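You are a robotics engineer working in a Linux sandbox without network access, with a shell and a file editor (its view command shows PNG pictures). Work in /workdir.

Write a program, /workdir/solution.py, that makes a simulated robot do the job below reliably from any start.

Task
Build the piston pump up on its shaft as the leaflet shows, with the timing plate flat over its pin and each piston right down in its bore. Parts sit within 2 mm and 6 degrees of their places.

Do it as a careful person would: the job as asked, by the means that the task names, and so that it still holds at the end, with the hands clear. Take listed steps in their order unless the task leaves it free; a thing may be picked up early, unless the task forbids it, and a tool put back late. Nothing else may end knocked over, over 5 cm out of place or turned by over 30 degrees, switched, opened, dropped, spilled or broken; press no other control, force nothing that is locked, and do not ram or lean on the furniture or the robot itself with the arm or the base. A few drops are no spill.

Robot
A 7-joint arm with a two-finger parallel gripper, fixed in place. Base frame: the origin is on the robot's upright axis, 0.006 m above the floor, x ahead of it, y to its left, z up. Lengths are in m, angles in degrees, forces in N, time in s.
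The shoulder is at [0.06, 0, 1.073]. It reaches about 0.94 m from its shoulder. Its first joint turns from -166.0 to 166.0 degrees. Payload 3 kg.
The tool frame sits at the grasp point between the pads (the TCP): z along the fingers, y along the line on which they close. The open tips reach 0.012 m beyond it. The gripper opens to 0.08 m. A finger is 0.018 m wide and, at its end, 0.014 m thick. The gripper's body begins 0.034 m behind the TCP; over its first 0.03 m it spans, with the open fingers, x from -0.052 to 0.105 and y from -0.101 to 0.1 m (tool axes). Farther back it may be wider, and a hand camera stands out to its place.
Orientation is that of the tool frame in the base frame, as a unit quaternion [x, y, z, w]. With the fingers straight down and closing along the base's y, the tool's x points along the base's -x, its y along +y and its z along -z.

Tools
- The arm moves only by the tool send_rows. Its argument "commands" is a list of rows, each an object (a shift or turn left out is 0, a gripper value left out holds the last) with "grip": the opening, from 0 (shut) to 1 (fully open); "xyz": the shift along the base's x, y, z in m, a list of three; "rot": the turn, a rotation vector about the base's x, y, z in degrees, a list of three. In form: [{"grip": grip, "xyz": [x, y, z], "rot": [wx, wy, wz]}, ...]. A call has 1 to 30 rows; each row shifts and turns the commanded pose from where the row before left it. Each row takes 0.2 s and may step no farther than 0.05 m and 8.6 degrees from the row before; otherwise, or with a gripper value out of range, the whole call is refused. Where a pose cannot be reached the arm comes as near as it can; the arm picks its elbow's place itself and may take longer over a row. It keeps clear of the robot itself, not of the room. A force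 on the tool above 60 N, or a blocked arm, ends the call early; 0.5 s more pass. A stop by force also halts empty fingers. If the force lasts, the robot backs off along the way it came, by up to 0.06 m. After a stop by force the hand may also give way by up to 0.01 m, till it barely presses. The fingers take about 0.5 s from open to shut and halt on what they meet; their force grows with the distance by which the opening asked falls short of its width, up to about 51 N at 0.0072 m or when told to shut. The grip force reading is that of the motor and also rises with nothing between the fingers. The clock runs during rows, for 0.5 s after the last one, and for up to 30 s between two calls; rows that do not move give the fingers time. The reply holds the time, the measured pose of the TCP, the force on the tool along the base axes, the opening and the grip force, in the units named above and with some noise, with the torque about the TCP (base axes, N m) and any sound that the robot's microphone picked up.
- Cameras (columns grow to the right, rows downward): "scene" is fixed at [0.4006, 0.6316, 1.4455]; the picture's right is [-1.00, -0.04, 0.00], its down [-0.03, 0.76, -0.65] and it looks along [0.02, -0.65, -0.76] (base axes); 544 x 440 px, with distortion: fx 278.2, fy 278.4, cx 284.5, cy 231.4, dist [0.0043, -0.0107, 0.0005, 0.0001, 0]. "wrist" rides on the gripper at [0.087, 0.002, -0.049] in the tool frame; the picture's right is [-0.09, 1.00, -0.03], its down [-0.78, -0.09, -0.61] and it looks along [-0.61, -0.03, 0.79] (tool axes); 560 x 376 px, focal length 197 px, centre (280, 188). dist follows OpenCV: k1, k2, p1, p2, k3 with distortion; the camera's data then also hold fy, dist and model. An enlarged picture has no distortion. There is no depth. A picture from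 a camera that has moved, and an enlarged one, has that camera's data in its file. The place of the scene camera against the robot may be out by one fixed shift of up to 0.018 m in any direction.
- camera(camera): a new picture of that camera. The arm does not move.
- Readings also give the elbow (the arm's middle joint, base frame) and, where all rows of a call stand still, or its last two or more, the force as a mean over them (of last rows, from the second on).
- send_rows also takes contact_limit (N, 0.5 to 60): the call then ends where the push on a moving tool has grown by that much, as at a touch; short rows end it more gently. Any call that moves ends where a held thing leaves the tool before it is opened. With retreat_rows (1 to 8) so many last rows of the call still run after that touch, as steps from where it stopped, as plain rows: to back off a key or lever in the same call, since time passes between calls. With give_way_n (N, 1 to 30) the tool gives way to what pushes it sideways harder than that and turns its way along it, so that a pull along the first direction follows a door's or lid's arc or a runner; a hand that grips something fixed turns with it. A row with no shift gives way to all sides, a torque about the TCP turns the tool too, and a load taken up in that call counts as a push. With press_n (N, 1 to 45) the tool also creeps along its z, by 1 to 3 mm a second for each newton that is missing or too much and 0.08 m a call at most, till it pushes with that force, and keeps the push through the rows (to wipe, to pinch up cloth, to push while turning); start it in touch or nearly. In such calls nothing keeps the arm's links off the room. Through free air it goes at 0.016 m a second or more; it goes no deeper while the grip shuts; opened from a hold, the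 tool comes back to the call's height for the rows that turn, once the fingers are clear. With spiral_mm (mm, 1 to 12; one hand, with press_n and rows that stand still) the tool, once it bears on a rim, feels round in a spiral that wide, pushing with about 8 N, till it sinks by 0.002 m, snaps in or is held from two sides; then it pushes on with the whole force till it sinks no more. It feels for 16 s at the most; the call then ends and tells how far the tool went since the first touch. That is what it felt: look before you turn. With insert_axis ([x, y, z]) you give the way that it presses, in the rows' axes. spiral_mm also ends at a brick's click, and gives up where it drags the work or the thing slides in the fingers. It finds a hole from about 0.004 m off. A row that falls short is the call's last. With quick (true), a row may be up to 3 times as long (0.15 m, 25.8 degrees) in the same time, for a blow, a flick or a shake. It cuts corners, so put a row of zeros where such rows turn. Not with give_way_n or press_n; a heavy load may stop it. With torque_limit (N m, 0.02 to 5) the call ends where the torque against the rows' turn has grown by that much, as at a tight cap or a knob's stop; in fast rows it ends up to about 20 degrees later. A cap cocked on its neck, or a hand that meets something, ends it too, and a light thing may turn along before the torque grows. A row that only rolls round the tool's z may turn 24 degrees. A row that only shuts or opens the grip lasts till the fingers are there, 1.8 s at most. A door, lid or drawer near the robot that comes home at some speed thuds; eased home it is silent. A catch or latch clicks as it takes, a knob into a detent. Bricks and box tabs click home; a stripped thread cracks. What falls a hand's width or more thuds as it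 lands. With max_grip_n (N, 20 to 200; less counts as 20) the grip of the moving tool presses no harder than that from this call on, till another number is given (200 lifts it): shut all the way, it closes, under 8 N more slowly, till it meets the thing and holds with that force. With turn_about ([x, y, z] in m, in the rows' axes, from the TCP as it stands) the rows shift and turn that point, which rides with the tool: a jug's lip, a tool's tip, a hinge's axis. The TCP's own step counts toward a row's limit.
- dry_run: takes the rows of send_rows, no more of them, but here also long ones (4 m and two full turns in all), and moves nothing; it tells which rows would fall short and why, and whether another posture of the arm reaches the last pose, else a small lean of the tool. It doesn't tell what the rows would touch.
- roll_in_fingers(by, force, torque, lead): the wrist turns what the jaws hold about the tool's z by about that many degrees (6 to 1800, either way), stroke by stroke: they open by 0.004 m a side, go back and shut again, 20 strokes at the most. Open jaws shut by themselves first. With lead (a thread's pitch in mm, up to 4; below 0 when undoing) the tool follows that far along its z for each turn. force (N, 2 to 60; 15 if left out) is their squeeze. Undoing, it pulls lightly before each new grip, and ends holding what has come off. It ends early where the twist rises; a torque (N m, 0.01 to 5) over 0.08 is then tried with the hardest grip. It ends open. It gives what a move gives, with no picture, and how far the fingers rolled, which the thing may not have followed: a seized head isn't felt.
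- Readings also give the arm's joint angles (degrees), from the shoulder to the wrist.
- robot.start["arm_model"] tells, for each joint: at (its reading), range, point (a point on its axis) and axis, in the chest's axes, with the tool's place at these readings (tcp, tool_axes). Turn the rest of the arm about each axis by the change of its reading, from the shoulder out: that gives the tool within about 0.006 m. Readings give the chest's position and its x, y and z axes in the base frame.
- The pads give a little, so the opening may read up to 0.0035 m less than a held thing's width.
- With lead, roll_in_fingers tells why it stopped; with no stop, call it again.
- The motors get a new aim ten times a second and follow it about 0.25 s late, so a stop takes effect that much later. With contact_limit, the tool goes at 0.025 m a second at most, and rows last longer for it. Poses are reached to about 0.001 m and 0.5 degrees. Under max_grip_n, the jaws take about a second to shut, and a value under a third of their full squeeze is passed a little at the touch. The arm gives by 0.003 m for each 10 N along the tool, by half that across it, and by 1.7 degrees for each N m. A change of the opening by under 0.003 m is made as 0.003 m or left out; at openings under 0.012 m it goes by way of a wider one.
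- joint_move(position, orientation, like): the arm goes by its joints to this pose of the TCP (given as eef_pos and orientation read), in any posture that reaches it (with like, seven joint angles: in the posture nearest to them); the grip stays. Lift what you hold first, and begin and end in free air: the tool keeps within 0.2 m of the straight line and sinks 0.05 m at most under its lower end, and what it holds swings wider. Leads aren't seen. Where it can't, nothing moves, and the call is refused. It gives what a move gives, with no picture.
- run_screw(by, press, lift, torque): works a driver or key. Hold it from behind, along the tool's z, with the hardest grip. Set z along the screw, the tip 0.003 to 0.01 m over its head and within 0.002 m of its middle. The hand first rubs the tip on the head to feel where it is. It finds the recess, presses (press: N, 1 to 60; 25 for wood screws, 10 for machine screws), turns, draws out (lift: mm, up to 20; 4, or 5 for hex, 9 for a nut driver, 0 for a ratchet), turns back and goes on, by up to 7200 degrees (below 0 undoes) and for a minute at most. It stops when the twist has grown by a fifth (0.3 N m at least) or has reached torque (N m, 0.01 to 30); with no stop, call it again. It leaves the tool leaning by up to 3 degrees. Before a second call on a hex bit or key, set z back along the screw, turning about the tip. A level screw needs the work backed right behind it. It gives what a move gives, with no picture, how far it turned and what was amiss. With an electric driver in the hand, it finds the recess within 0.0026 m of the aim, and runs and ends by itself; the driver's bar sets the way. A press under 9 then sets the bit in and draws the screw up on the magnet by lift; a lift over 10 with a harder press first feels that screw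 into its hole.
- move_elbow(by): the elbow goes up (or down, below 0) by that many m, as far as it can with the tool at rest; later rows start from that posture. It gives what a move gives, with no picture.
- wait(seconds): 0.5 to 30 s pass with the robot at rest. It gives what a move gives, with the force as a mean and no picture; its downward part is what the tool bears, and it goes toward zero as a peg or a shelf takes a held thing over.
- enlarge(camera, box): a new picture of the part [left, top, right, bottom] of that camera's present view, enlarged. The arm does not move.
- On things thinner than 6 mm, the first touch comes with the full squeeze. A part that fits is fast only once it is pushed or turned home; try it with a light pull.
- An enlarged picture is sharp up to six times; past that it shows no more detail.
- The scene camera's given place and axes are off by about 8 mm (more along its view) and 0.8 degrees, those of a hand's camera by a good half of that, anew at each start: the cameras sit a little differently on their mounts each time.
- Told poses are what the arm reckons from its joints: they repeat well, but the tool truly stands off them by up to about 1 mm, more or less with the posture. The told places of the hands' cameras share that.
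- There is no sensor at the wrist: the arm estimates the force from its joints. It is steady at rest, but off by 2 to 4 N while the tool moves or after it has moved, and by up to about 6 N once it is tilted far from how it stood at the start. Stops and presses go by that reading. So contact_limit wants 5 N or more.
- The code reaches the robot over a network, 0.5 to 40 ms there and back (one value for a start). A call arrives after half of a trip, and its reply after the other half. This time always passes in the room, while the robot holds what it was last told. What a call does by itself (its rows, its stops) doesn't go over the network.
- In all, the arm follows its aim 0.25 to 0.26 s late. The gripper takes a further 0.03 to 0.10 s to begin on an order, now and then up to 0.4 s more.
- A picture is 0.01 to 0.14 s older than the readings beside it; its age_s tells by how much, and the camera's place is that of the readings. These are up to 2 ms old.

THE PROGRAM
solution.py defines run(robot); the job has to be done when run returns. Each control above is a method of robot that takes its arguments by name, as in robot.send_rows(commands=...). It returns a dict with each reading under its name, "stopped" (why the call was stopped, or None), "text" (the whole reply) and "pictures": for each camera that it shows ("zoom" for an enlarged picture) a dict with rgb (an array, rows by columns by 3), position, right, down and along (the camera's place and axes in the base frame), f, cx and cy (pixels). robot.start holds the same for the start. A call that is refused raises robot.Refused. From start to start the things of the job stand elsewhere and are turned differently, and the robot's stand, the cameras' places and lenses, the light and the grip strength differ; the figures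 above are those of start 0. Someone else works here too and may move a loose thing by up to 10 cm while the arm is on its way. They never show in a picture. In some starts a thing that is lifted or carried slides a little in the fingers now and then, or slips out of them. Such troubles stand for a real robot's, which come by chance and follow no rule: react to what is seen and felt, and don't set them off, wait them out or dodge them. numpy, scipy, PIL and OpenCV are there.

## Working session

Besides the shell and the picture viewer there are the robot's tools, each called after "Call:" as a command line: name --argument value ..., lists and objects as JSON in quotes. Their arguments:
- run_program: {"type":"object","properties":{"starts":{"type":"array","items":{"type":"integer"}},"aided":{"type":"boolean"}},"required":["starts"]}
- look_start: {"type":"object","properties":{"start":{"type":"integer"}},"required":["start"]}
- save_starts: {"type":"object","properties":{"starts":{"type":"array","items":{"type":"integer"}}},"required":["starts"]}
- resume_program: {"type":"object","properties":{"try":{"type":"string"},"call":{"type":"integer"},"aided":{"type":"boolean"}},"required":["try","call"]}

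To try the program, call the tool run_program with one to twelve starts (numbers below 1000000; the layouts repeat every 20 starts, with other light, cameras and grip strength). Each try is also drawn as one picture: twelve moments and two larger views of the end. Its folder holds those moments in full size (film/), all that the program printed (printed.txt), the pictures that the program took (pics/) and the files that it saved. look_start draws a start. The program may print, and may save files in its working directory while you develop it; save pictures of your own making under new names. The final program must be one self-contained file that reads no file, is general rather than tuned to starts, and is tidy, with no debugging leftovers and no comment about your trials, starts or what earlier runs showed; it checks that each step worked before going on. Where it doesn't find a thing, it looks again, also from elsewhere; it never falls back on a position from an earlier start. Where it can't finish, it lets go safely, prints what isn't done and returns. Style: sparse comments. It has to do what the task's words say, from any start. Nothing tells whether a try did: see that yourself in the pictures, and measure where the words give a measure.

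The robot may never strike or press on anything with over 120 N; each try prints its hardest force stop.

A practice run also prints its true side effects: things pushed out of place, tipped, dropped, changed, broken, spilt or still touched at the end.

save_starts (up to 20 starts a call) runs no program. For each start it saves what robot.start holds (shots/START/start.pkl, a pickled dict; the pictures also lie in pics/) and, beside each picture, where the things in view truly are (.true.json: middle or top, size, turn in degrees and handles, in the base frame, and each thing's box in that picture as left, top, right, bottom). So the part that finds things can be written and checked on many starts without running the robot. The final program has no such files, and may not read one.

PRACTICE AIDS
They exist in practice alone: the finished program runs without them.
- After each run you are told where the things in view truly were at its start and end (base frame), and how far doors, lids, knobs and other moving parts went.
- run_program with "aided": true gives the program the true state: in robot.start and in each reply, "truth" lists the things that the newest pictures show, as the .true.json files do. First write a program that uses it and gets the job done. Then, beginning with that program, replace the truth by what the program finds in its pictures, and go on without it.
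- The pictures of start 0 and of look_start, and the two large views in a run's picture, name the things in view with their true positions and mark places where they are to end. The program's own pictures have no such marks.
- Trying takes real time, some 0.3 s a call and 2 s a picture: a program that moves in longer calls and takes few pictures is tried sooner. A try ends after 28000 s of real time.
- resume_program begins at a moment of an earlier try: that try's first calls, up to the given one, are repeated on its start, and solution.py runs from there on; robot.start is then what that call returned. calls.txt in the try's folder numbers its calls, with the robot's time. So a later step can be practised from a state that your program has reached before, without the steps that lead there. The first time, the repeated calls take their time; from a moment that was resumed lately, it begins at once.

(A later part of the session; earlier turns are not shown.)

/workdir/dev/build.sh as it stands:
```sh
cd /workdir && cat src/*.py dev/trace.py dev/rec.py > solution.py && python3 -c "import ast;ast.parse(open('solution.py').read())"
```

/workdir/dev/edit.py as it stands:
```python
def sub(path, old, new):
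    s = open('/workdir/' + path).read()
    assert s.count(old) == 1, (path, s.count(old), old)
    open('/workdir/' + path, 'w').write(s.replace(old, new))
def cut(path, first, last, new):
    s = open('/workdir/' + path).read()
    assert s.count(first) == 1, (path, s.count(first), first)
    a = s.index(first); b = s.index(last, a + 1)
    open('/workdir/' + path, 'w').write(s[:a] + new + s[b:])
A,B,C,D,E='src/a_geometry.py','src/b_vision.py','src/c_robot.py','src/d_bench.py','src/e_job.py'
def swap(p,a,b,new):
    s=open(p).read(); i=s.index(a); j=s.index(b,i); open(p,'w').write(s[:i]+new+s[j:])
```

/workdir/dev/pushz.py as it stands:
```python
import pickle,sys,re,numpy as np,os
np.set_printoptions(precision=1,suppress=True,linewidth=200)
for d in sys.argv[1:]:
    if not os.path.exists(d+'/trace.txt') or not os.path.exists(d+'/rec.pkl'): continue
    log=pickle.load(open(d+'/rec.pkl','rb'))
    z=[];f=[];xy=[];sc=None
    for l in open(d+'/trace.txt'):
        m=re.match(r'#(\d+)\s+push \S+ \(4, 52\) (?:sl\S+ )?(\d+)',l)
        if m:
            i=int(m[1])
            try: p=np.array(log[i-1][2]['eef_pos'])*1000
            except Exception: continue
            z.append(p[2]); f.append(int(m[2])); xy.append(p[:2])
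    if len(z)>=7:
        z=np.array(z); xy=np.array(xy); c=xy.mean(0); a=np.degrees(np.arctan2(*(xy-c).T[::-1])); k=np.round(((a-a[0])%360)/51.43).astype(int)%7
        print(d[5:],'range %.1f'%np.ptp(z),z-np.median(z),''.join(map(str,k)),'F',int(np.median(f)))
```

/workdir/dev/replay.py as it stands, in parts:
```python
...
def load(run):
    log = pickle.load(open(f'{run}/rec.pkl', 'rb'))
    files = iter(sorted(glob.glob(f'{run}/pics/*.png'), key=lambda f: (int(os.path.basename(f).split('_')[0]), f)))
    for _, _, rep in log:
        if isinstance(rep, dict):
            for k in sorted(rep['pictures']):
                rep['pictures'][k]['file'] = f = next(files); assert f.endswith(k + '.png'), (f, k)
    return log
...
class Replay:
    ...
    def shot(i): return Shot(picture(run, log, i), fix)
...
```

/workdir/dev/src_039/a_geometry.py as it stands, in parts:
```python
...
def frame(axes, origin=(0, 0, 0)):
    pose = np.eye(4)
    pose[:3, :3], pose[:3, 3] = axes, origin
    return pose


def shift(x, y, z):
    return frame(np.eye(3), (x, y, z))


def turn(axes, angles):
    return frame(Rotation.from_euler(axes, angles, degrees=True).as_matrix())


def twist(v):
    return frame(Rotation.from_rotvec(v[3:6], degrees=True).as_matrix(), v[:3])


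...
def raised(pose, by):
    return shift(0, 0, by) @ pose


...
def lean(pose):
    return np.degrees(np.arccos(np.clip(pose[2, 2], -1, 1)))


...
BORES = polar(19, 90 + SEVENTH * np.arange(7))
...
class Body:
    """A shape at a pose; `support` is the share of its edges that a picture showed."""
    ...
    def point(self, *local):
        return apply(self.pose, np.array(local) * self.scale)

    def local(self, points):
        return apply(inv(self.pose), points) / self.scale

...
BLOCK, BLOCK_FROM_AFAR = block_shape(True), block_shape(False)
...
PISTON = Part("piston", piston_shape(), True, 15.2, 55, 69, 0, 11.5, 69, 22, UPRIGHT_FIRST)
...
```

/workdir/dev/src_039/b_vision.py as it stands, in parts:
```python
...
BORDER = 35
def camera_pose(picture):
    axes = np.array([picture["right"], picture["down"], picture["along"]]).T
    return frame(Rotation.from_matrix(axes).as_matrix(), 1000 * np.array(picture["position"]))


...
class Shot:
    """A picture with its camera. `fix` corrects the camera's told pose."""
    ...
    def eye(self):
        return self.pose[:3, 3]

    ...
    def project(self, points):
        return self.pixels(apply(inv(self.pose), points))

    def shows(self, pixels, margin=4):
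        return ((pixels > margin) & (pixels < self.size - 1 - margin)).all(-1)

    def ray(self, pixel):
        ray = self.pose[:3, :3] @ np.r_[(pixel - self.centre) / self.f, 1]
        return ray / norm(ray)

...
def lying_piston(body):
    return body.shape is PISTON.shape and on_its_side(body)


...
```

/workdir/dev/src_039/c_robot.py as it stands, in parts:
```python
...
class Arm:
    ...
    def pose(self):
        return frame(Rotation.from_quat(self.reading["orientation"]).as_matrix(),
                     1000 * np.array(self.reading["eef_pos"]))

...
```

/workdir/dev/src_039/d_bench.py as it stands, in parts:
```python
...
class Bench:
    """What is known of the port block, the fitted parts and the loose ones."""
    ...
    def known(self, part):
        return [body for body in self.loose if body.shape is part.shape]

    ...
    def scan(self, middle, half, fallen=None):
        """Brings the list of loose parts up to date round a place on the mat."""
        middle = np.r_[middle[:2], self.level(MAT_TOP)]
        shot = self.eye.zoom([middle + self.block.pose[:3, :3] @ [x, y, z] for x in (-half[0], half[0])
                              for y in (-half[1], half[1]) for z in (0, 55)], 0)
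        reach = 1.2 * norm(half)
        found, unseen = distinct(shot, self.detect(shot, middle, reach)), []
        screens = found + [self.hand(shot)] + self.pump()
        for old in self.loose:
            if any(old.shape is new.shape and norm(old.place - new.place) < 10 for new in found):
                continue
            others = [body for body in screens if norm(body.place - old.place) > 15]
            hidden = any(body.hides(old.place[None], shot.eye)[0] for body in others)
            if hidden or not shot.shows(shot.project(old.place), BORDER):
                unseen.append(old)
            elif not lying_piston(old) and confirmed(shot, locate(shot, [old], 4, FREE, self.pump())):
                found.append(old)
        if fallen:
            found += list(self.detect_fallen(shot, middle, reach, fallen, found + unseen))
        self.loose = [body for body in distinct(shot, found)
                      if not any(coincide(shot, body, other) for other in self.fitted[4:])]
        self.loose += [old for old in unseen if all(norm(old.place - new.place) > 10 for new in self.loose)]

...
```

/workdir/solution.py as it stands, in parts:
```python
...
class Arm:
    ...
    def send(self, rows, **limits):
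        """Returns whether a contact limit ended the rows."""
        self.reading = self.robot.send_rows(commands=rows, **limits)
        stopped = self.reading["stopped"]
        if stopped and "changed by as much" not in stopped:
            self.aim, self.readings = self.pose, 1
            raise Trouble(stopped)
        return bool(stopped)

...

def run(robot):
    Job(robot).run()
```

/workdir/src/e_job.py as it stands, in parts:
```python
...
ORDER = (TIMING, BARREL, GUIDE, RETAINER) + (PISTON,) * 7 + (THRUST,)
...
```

View /workdir/dev/final_three.png

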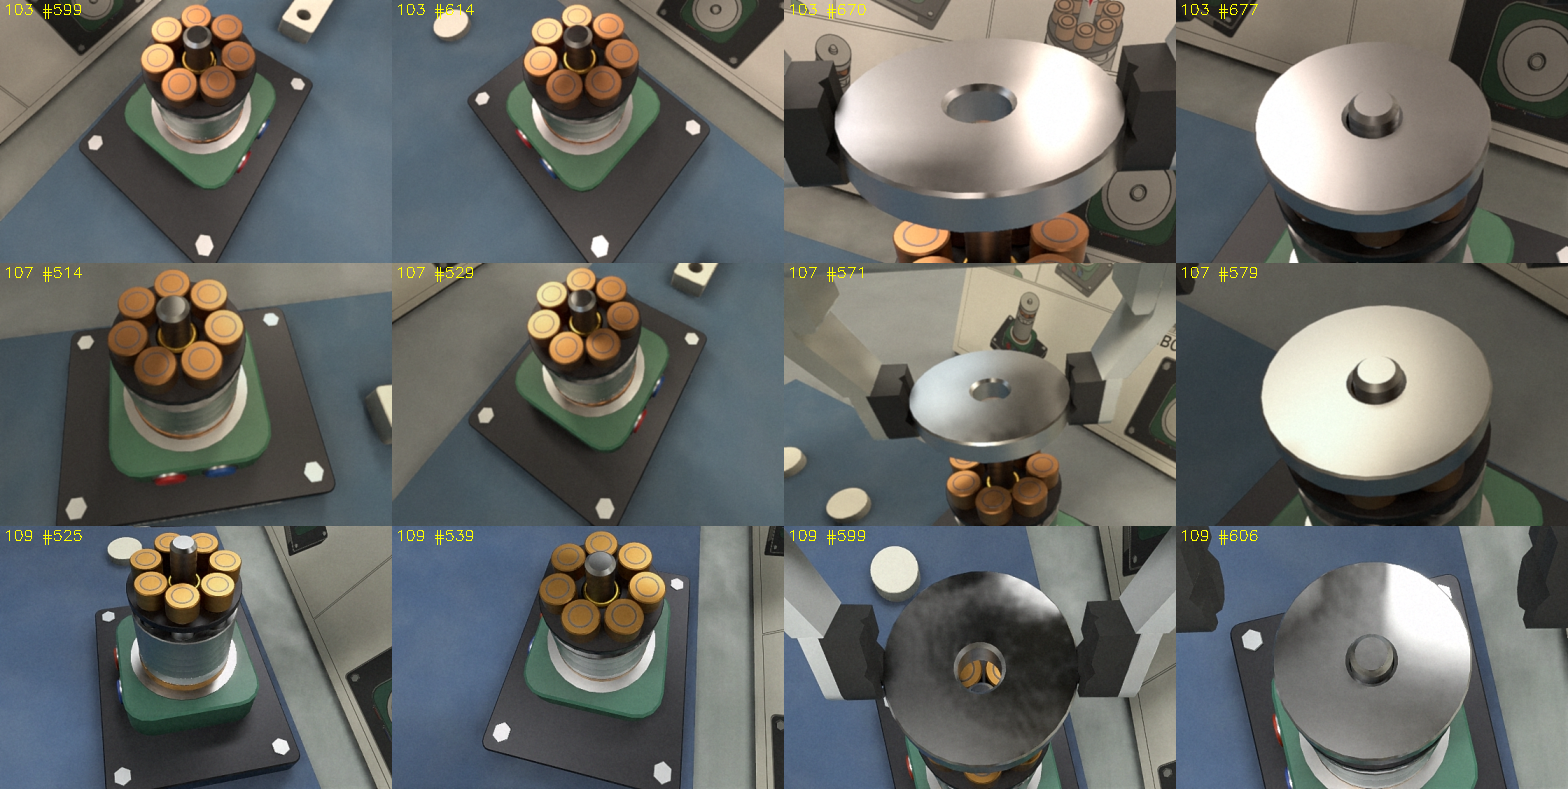

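View /workdir/dev/final_slips.png

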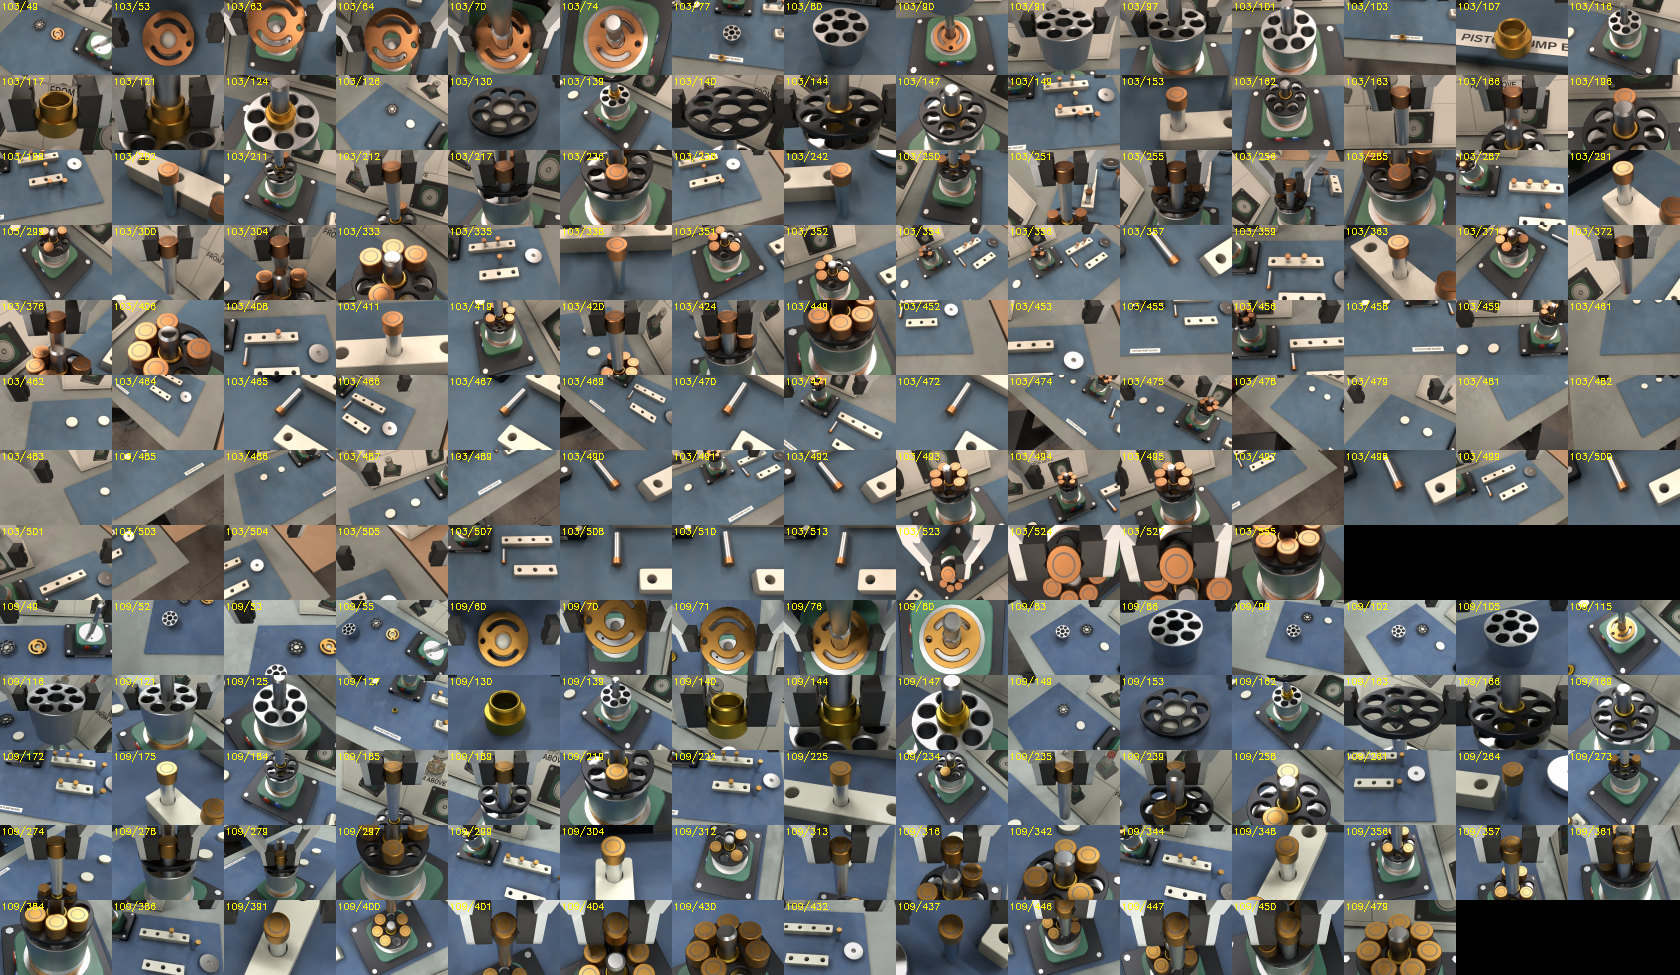

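```bash
cd /workdir && cat > dev/forget.py <<'E'
exec(open('/workdir/dev/replay.py').read())
run='/workdir/runs/039_start103/pics/'
def pic(n):
    d=json.load(open(f'{run}{n}_zoom.json')); d['rgb']=cv2.imread(f'{run}{n}_zoom.png')[:,:,::-1].copy(); return d
print({k:v for k,v in pic(464).items() if k!='rgb'})
E
python3 dev/forget.py; ls runs/039_start103/pics | grep "^4[5-8].*png" | tr '\n' ' '
```

```text
{'position': [0.7158, -0.0464, 1.0283], 'right': [-0.9971, 0.0661, 0.0374], 'down': [0.0755, 0.9207, 0.383], 'along': [-0.0091, 0.3847, -0.923], 'f': 266.6, 'cx': 265.7, 'cy': 290.1, 'age_s': 0.026}
452_zoom.png 453_zoom.png 455_zoom.png 456_zoom.png 458_zoom.png 459_zoom.png 461_zoom.png 462_zoom.png 464_zoom.png 465_zoom.png 466_zoom.png 467_zoom.png 469_zoom.png 470_zoom.png 471_zoom.png 472_zoom.png 474_zoom.png 475_zoom.png 478_zoom.png 479_zoom.png 481_zoom.png 482_zoom.png 483_zoom.png 485_zoom.png 486_zoom.png 487_zoom.png 489_zoom.png 
```

```bash
cd /workdir && cat > dev/forget.py <<'E'
exec(open('/workdir/dev/replay.py').read())
run='/workdir/runs/039_start103/pics/'
def pic(n):
    d=json.load(open(f'{run}{n}_zoom.json')); d['rgb']=cv2.imread(f'{run}{n}_zoom.png')[:,:,::-1].copy(); return d
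log=load('/workdir/runs/034_start83'); r=log[1][2]
tool=frame(Rotation.from_quat(log[0][2]['orientation']).as_matrix(),1000*np.array(log[0][2]['eef_pos']))
mount=inv(tool)@camera_pose(r['pictures']['wrist'])
class A: opening=80
class Ey:
    q=[464,465,466,467,469,470,471,472,474,475,478,479,481,482,483,485,486,487,489,490,491,492,493,494,495,497,498,499,500,501,503,504,505]
    def zoom(s,*a): s.n=s.q.pop(0); return Shot(pic(s.n),np.eye(4))
    def tool_pose(s,shot): return shot.told@inv(mount)
import re
v=[float(x) for x in re.findall(r'-?\d+\.?\d*(?:e-?\d+)?',[l for l in open('/workdir/runs/034_start83/trace.txt') if l.startswith('block')][0])]
b=Bench(A(),Ey()); b.block=Body(BLOCK,shift(*v[:3])@turn('z',v[3]),v[4])
b.fitted=[Body(p.shape,raised(b.block.pose,p.top*v[4]),v[4],.7) for p in ORDER[:4]]+[Body(PISTON.shape,b.block.pose@shift(*at*v[4],69*v[4]),v[4],.7) for at in BORES]
for x in (300,100,-100):
    for y in (-175,0):
        b.scan(b.block.point(x,y,0),(135,110),PISTON); print(x,y,b.eye.n,[(b.block.local(p.place).round(),round(lean(p.pose))) for p in b.known(PISTON)])
E
python3 dev/forget.py
```

```text
300 -175 465 [(array([ 114., -113.,  -35.]), 90)]
300 0 467 [(array([ 114., -114.,  -35.]), 90)]
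100 -175 470 [(array([ 116., -112.,  -35.]), 90)]
100 0 472 [(array([ 116., -112.,  -35.]), 90)]
-100 -175 478 []
-100 0 479 []
```

```bash
cd /workdir && python3 - <<'E'
exec(open('dev/edit.py').read())
sub(D,'''            if hidden or not shot.shows(shot.project(old.place), BORDER):
''','''            sought = not lying_piston(old) or (fallen is PISTON and abs(old.place - middle).max() < reach - 25)
            if hidden or not sought or not shot.shows(shot.project(old.place), BORDER):
''')
E
python3 dev/forget.py; sh dev/build.sh
```

```text
300 -175 465 [(array([ 114., -113.,  -35.]), 90)]
300 0 467 [(array([ 124., -118.,  -22.]), 90), (array([ 114., -113.,  -35.]), 90)]
100 -175 470 [(array([ 116., -112.,  -35.]), 90)]
100 0 472 [(array([ 116., -112.,  -35.]), 90)]
-100 -175 478 [(array([ 116., -112.,  -35.]), 90)]
-100 0 479 [(array([ 116., -112.,  -35.]), 90)]
```

Call:
run_program --starts '[103,83,97]' --aided false

```text
start 103: the program ran to its end; ended at 712 s after 567 calls; force stops 0; side effects: none; picture: runs/040_start103/film.png
truly, at the start (base frame, m): timing plate middle [0.432, 0.375, 0.761], turned 3.0 degrees; piston barrel middle [0.487, 0.169, 0.77], turned 29.0 degrees; retainer guide middle [0.422, 0.122, 0.757], turned 65.0 degrees; retainer plate middle [0.353, 0.435, 0.76], turned -26.0 degrees; thrust plate middle [0.795, 0.034, 0.762], turned -2.0 degrees; slipper piston middle [0.665, 0.204, 0.777], turned -37.0 degrees; slipper piston middle [0.701, 0.177, 0.777], turned -37.0 degrees; slipper piston middle [0.737, 0.149, 0.777], turned -37.0 degrees; slipper piston middle [0.696, 0.096, 0.777], turned 53.0 degrees; slipper piston middle [0.629, 0.095, 0.777], turned -93.0 degrees; slipper piston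 middle [0.657, 0.039, 0.777], turned 108.0 degrees; slipper piston middle [0.689, 0.006, 0.777], turned 144.0 degrees; piston pump board middle [0.522, 0.232, 0.756], turned -37.0 degrees; port block middle [0.575, 0.301, 0.811], turned -37.0 degrees
truly, at the end (base frame, m): timing plate middle [0.576, 0.302, 0.795], turned -37.0 degrees; piston barrel middle [0.577, 0.302, 0.818], turned 15.0 degrees; retainer plate middle [0.577, 0.302, 0.847], turned -37.0 degrees; thrust plate middle [0.577, 0.302, 0.864], turned 25.0 degrees; slipper piston middle [0.56, 0.293, 0.833], turned -61.0 degrees; slipper piston middle [0.589, 0.288, 0.833], turned 133.0 degrees; slipper piston middle [0.573, 0.284, 0.833], turned 96.0 degrees; port block middle [0.577, 0.302, 0.811], turned -37.0 degrees; piston pump board middle [0.523, 0.232, 0.756], turned -37.0 degrees; leaflet middle [0.645, 0.519, 0.875], turned -39.0 degrees
the barrel is no longer where it was

start 83: the program ran to its end; ended at 725 s after 605 calls; force stops 0; side effects: none; picture: runs/040_start83/film.png
truly, at the start (base frame, m): timing plate middle [0.432, 0.375, 0.761], turned 3.0 degrees; piston barrel middle [0.487, 0.169, 0.77], turned 29.0 degrees; retainer guide middle [0.422, 0.122, 0.757], turned 65.0 degrees; retainer plate middle [0.353, 0.435, 0.76], turned -26.0 degrees; thrust plate middle [0.795, 0.034, 0.762], turned -2.0 degrees; slipper piston middle [0.665, 0.204, 0.777], turned -37.0 degrees; slipper piston middle [0.701, 0.176, 0.777], turned -37.0 degrees; slipper piston middle [0.737, 0.149, 0.777], turned -37.0 degrees; slipper piston middle [0.696, 0.096, 0.777], turned 53.0 degrees; slipper piston middle [0.629, 0.094, 0.777], turned -93.0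 degrees; slipper piston middle [0.657, 0.039, 0.777], turned 108.0 degrees; slipper piston middle [0.689, 0.006, 0.777], turned 144.0 degrees; leaflet middle [0.645, 0.519, 0.875], turned -39.0 degrees
truly, at the end (base frame, m): timing plate middle [0.577, 0.302, 0.795], turned -38.0 degrees; piston barrel middle [0.577, 0.302, 0.818], turned 14.0 degrees; retainer plate middle [0.577, 0.302, 0.847], turned -37.0 degrees; thrust plate middle [0.577, 0.302, 0.864], turned 25.0 degrees; slipper piston middle [0.589, 0.287, 0.833], turned -9.0 degrees; slipper piston middle [0.56, 0.293, 0.833], turned -113.0 degrees; slipper piston middle [0.574, 0.283, 0.833], turned -67.0 degrees; port block middle [0.577, 0.302, 0.811], turned -37.0 degrees; piston pump board middle [0.523, 0.232, 0.756], turned -37.0 degrees; leaflet middle [0.645, 0.519, 0.875], turned -39.0 degrees

start 97: the program ran to its end; ended at 775 s after 558 calls; force stops 0; side effects: none; picture: runs/040_start97/film.png
truly, at the start (base frame, m): timing plate middle [0.403, 0.486, 0.751], turned 9.0 degrees; piston barrel middle [0.166, 0.395, 0.76], turned -172.0 degrees; retainer guide middle [0.514, 0.281, 0.747], turned -45.0 degrees; retainer plate middle [0.321, 0.536, 0.75], turned -20.0 degrees; thrust plate middle [0.789, 0.184, 0.752], turned -31.0 degrees; slipper piston middle [0.645, 0.345, 0.767], turned -31.0 degrees; slipper piston middle [0.649, 0.29, 0.767], turned -114.0 degrees; slipper piston middle [0.762, 0.318, 0.767], turned -67.0 degrees; slipper piston middle [0.721, 0.26, 0.767], turned -82.0 degrees; slipper piston middle [0.594, 0.241, 0.767], turned -128.0 degrees; slipper piston middle [0.64, 0.196, 0.767], turned 172.0 degrees; slipper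 piston middle [0.697, 0.118, 0.767], turned -108.0 degrees
truly, at the end (base frame, m): timing plate middle [0.55, 0.43, 0.784], turned -32.0 degrees; piston barrel middle [0.55, 0.43, 0.806], turned 175.0 degrees; retainer plate middle [0.55, 0.43, 0.835], turned -31.0 degrees; thrust plate middle [0.549, 0.43, 0.851], turned -12.0 degrees; slipper piston middle [0.535, 0.42, 0.821], turned -76.0 degrees; slipper piston middle [0.563, 0.417, 0.821], turned 60.0 degrees; slipper piston middle [0.548, 0.412, 0.821], turned -169.0 degrees; port block middle [0.55, 0.43, 0.8], turned -31.0 degrees; piston pump board middle [0.505, 0.357, 0.746], turned -31.0 degrees; leaflet middle [0.597, 0.696, 0.866], turned -38.0 degrees
stopped in row 7: the held thing left the tool; the commanded pose is now the measured one
the hand met something on its way down to the piston
the hand met something on its way down to the piston
there is no way to take the piston
```

```bash
cd /workdir && for r in runs/040_*; do echo == $r $(grep -c FITTED $r/trace.txt); grep "TROUBLE\|survey\|scan\|PUT DOWN\|APPROACH.* l[1-9][0-9]" $r/trace.txt | cut -c1-150; done; python3 dev/pushz.py runs/040_*
```

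```text
== runs/040_start103 12
#40 survey reta 0.68 timi 0.67 barr 0.78 guid 0.77 pist 0.80 pist 0.73 pist 0.73 pist 0.72 pist 0.71 pist 0.69 thru 0.71 pist 0.79
#66 TROUBLE the barrel is no longer where it was [487. 170. 818.  68.  -0.   0.]
== runs/040_start83 12
#40 survey timi 0.79 reta 0.72 barr 0.78 guid 0.67 pist 0.84 pist 0.76 pist 0.76 pist 0.65 pist 0.78 pist 0.77 pist 0.77 thru 0.68
== runs/040_start97 12
#40 survey reta 0.72 timi 0.69 barr 0.76 guid 0.81 pist 0.60 pist 0.54 pist 0.51 pist 0.72 pist 0.72 thru 0.69 pist 0.70 pist 0.81
#134 TROUBLE stopped in row 7: the held thing left the tool; the commanded pose is now the measured one [564. 348. 925.  77.   0.   0.]
#148 scan pist(648,291,792 l0 0.69) pist(641,196,790 l0 0.66) pist(722,261,792 l0 0.64) pist(644,346,793 l0 0.56) pist(640,264,746 l90 0.00) pist(761,
#346 scan pist(513,399,765 l89 0.00) pist(637,265,747 l89 0.00)
#353 APPROACH pist(637,266,747 l87 0.00) [635. 268. 756. -18.  38.   0.] 29 True
#356 TROUBLE the hand met something on its way down to the piston [635. 268. 775. -18.  38.  -0.]
#361 scan pist(639,264,747 l90 0.00)
#369 APPROACH pist(637,266,747 l88 0.00) [615. 274. 753. 161.  -0.   0.] 29 False
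#372 TROUBLE the hand met something on its way down to the piston [615. 274. 772. 161.  -0.   0.]
#378 scan pist(513,400,765 l90 0.00) pist(637,265,747 l90 0.00)
#387 APPROACH pist(637,266,747 l87 0.00) [597. 280. 753. 162.  -0.   0.] 29 False
#392 PUT DOWN
#404 scan pist(397,361,747 l90 0.00)
#408 scan pist(395,363,747 l89 0.00)
#416 TROUBLE there is no way to take the piston [365. 329. 950.  47.  10.  -0.]
#422 scan pist(395,362,747 l89 0.00)
#428 APPROACH pist(395,362,747 l88 0.00) [398. 361. 756. 158.  45.   0.] 29 True
040_start103 range 0.4 [-0.1  0.   0.3  0.   0.   0.2  0.3  0.2  0.  -0.1  0.2 -0.1  0.   0. ] 04215633651240 F 32
040_start83 range 0.4 [ 0.   0.   0.   0.  -0.1  0.   0.2  0.   0.   0.  -0.2 -0.1 -0.1  0. ] 03512644621530 F 40
040_start97 range 0.5 [-0.1  0.   0.2  0.3  0.3  0.2  0.1 -0.1 -0.1  0.   0.   0.1 -0.2  0. ] 04263511536240 F 17
```

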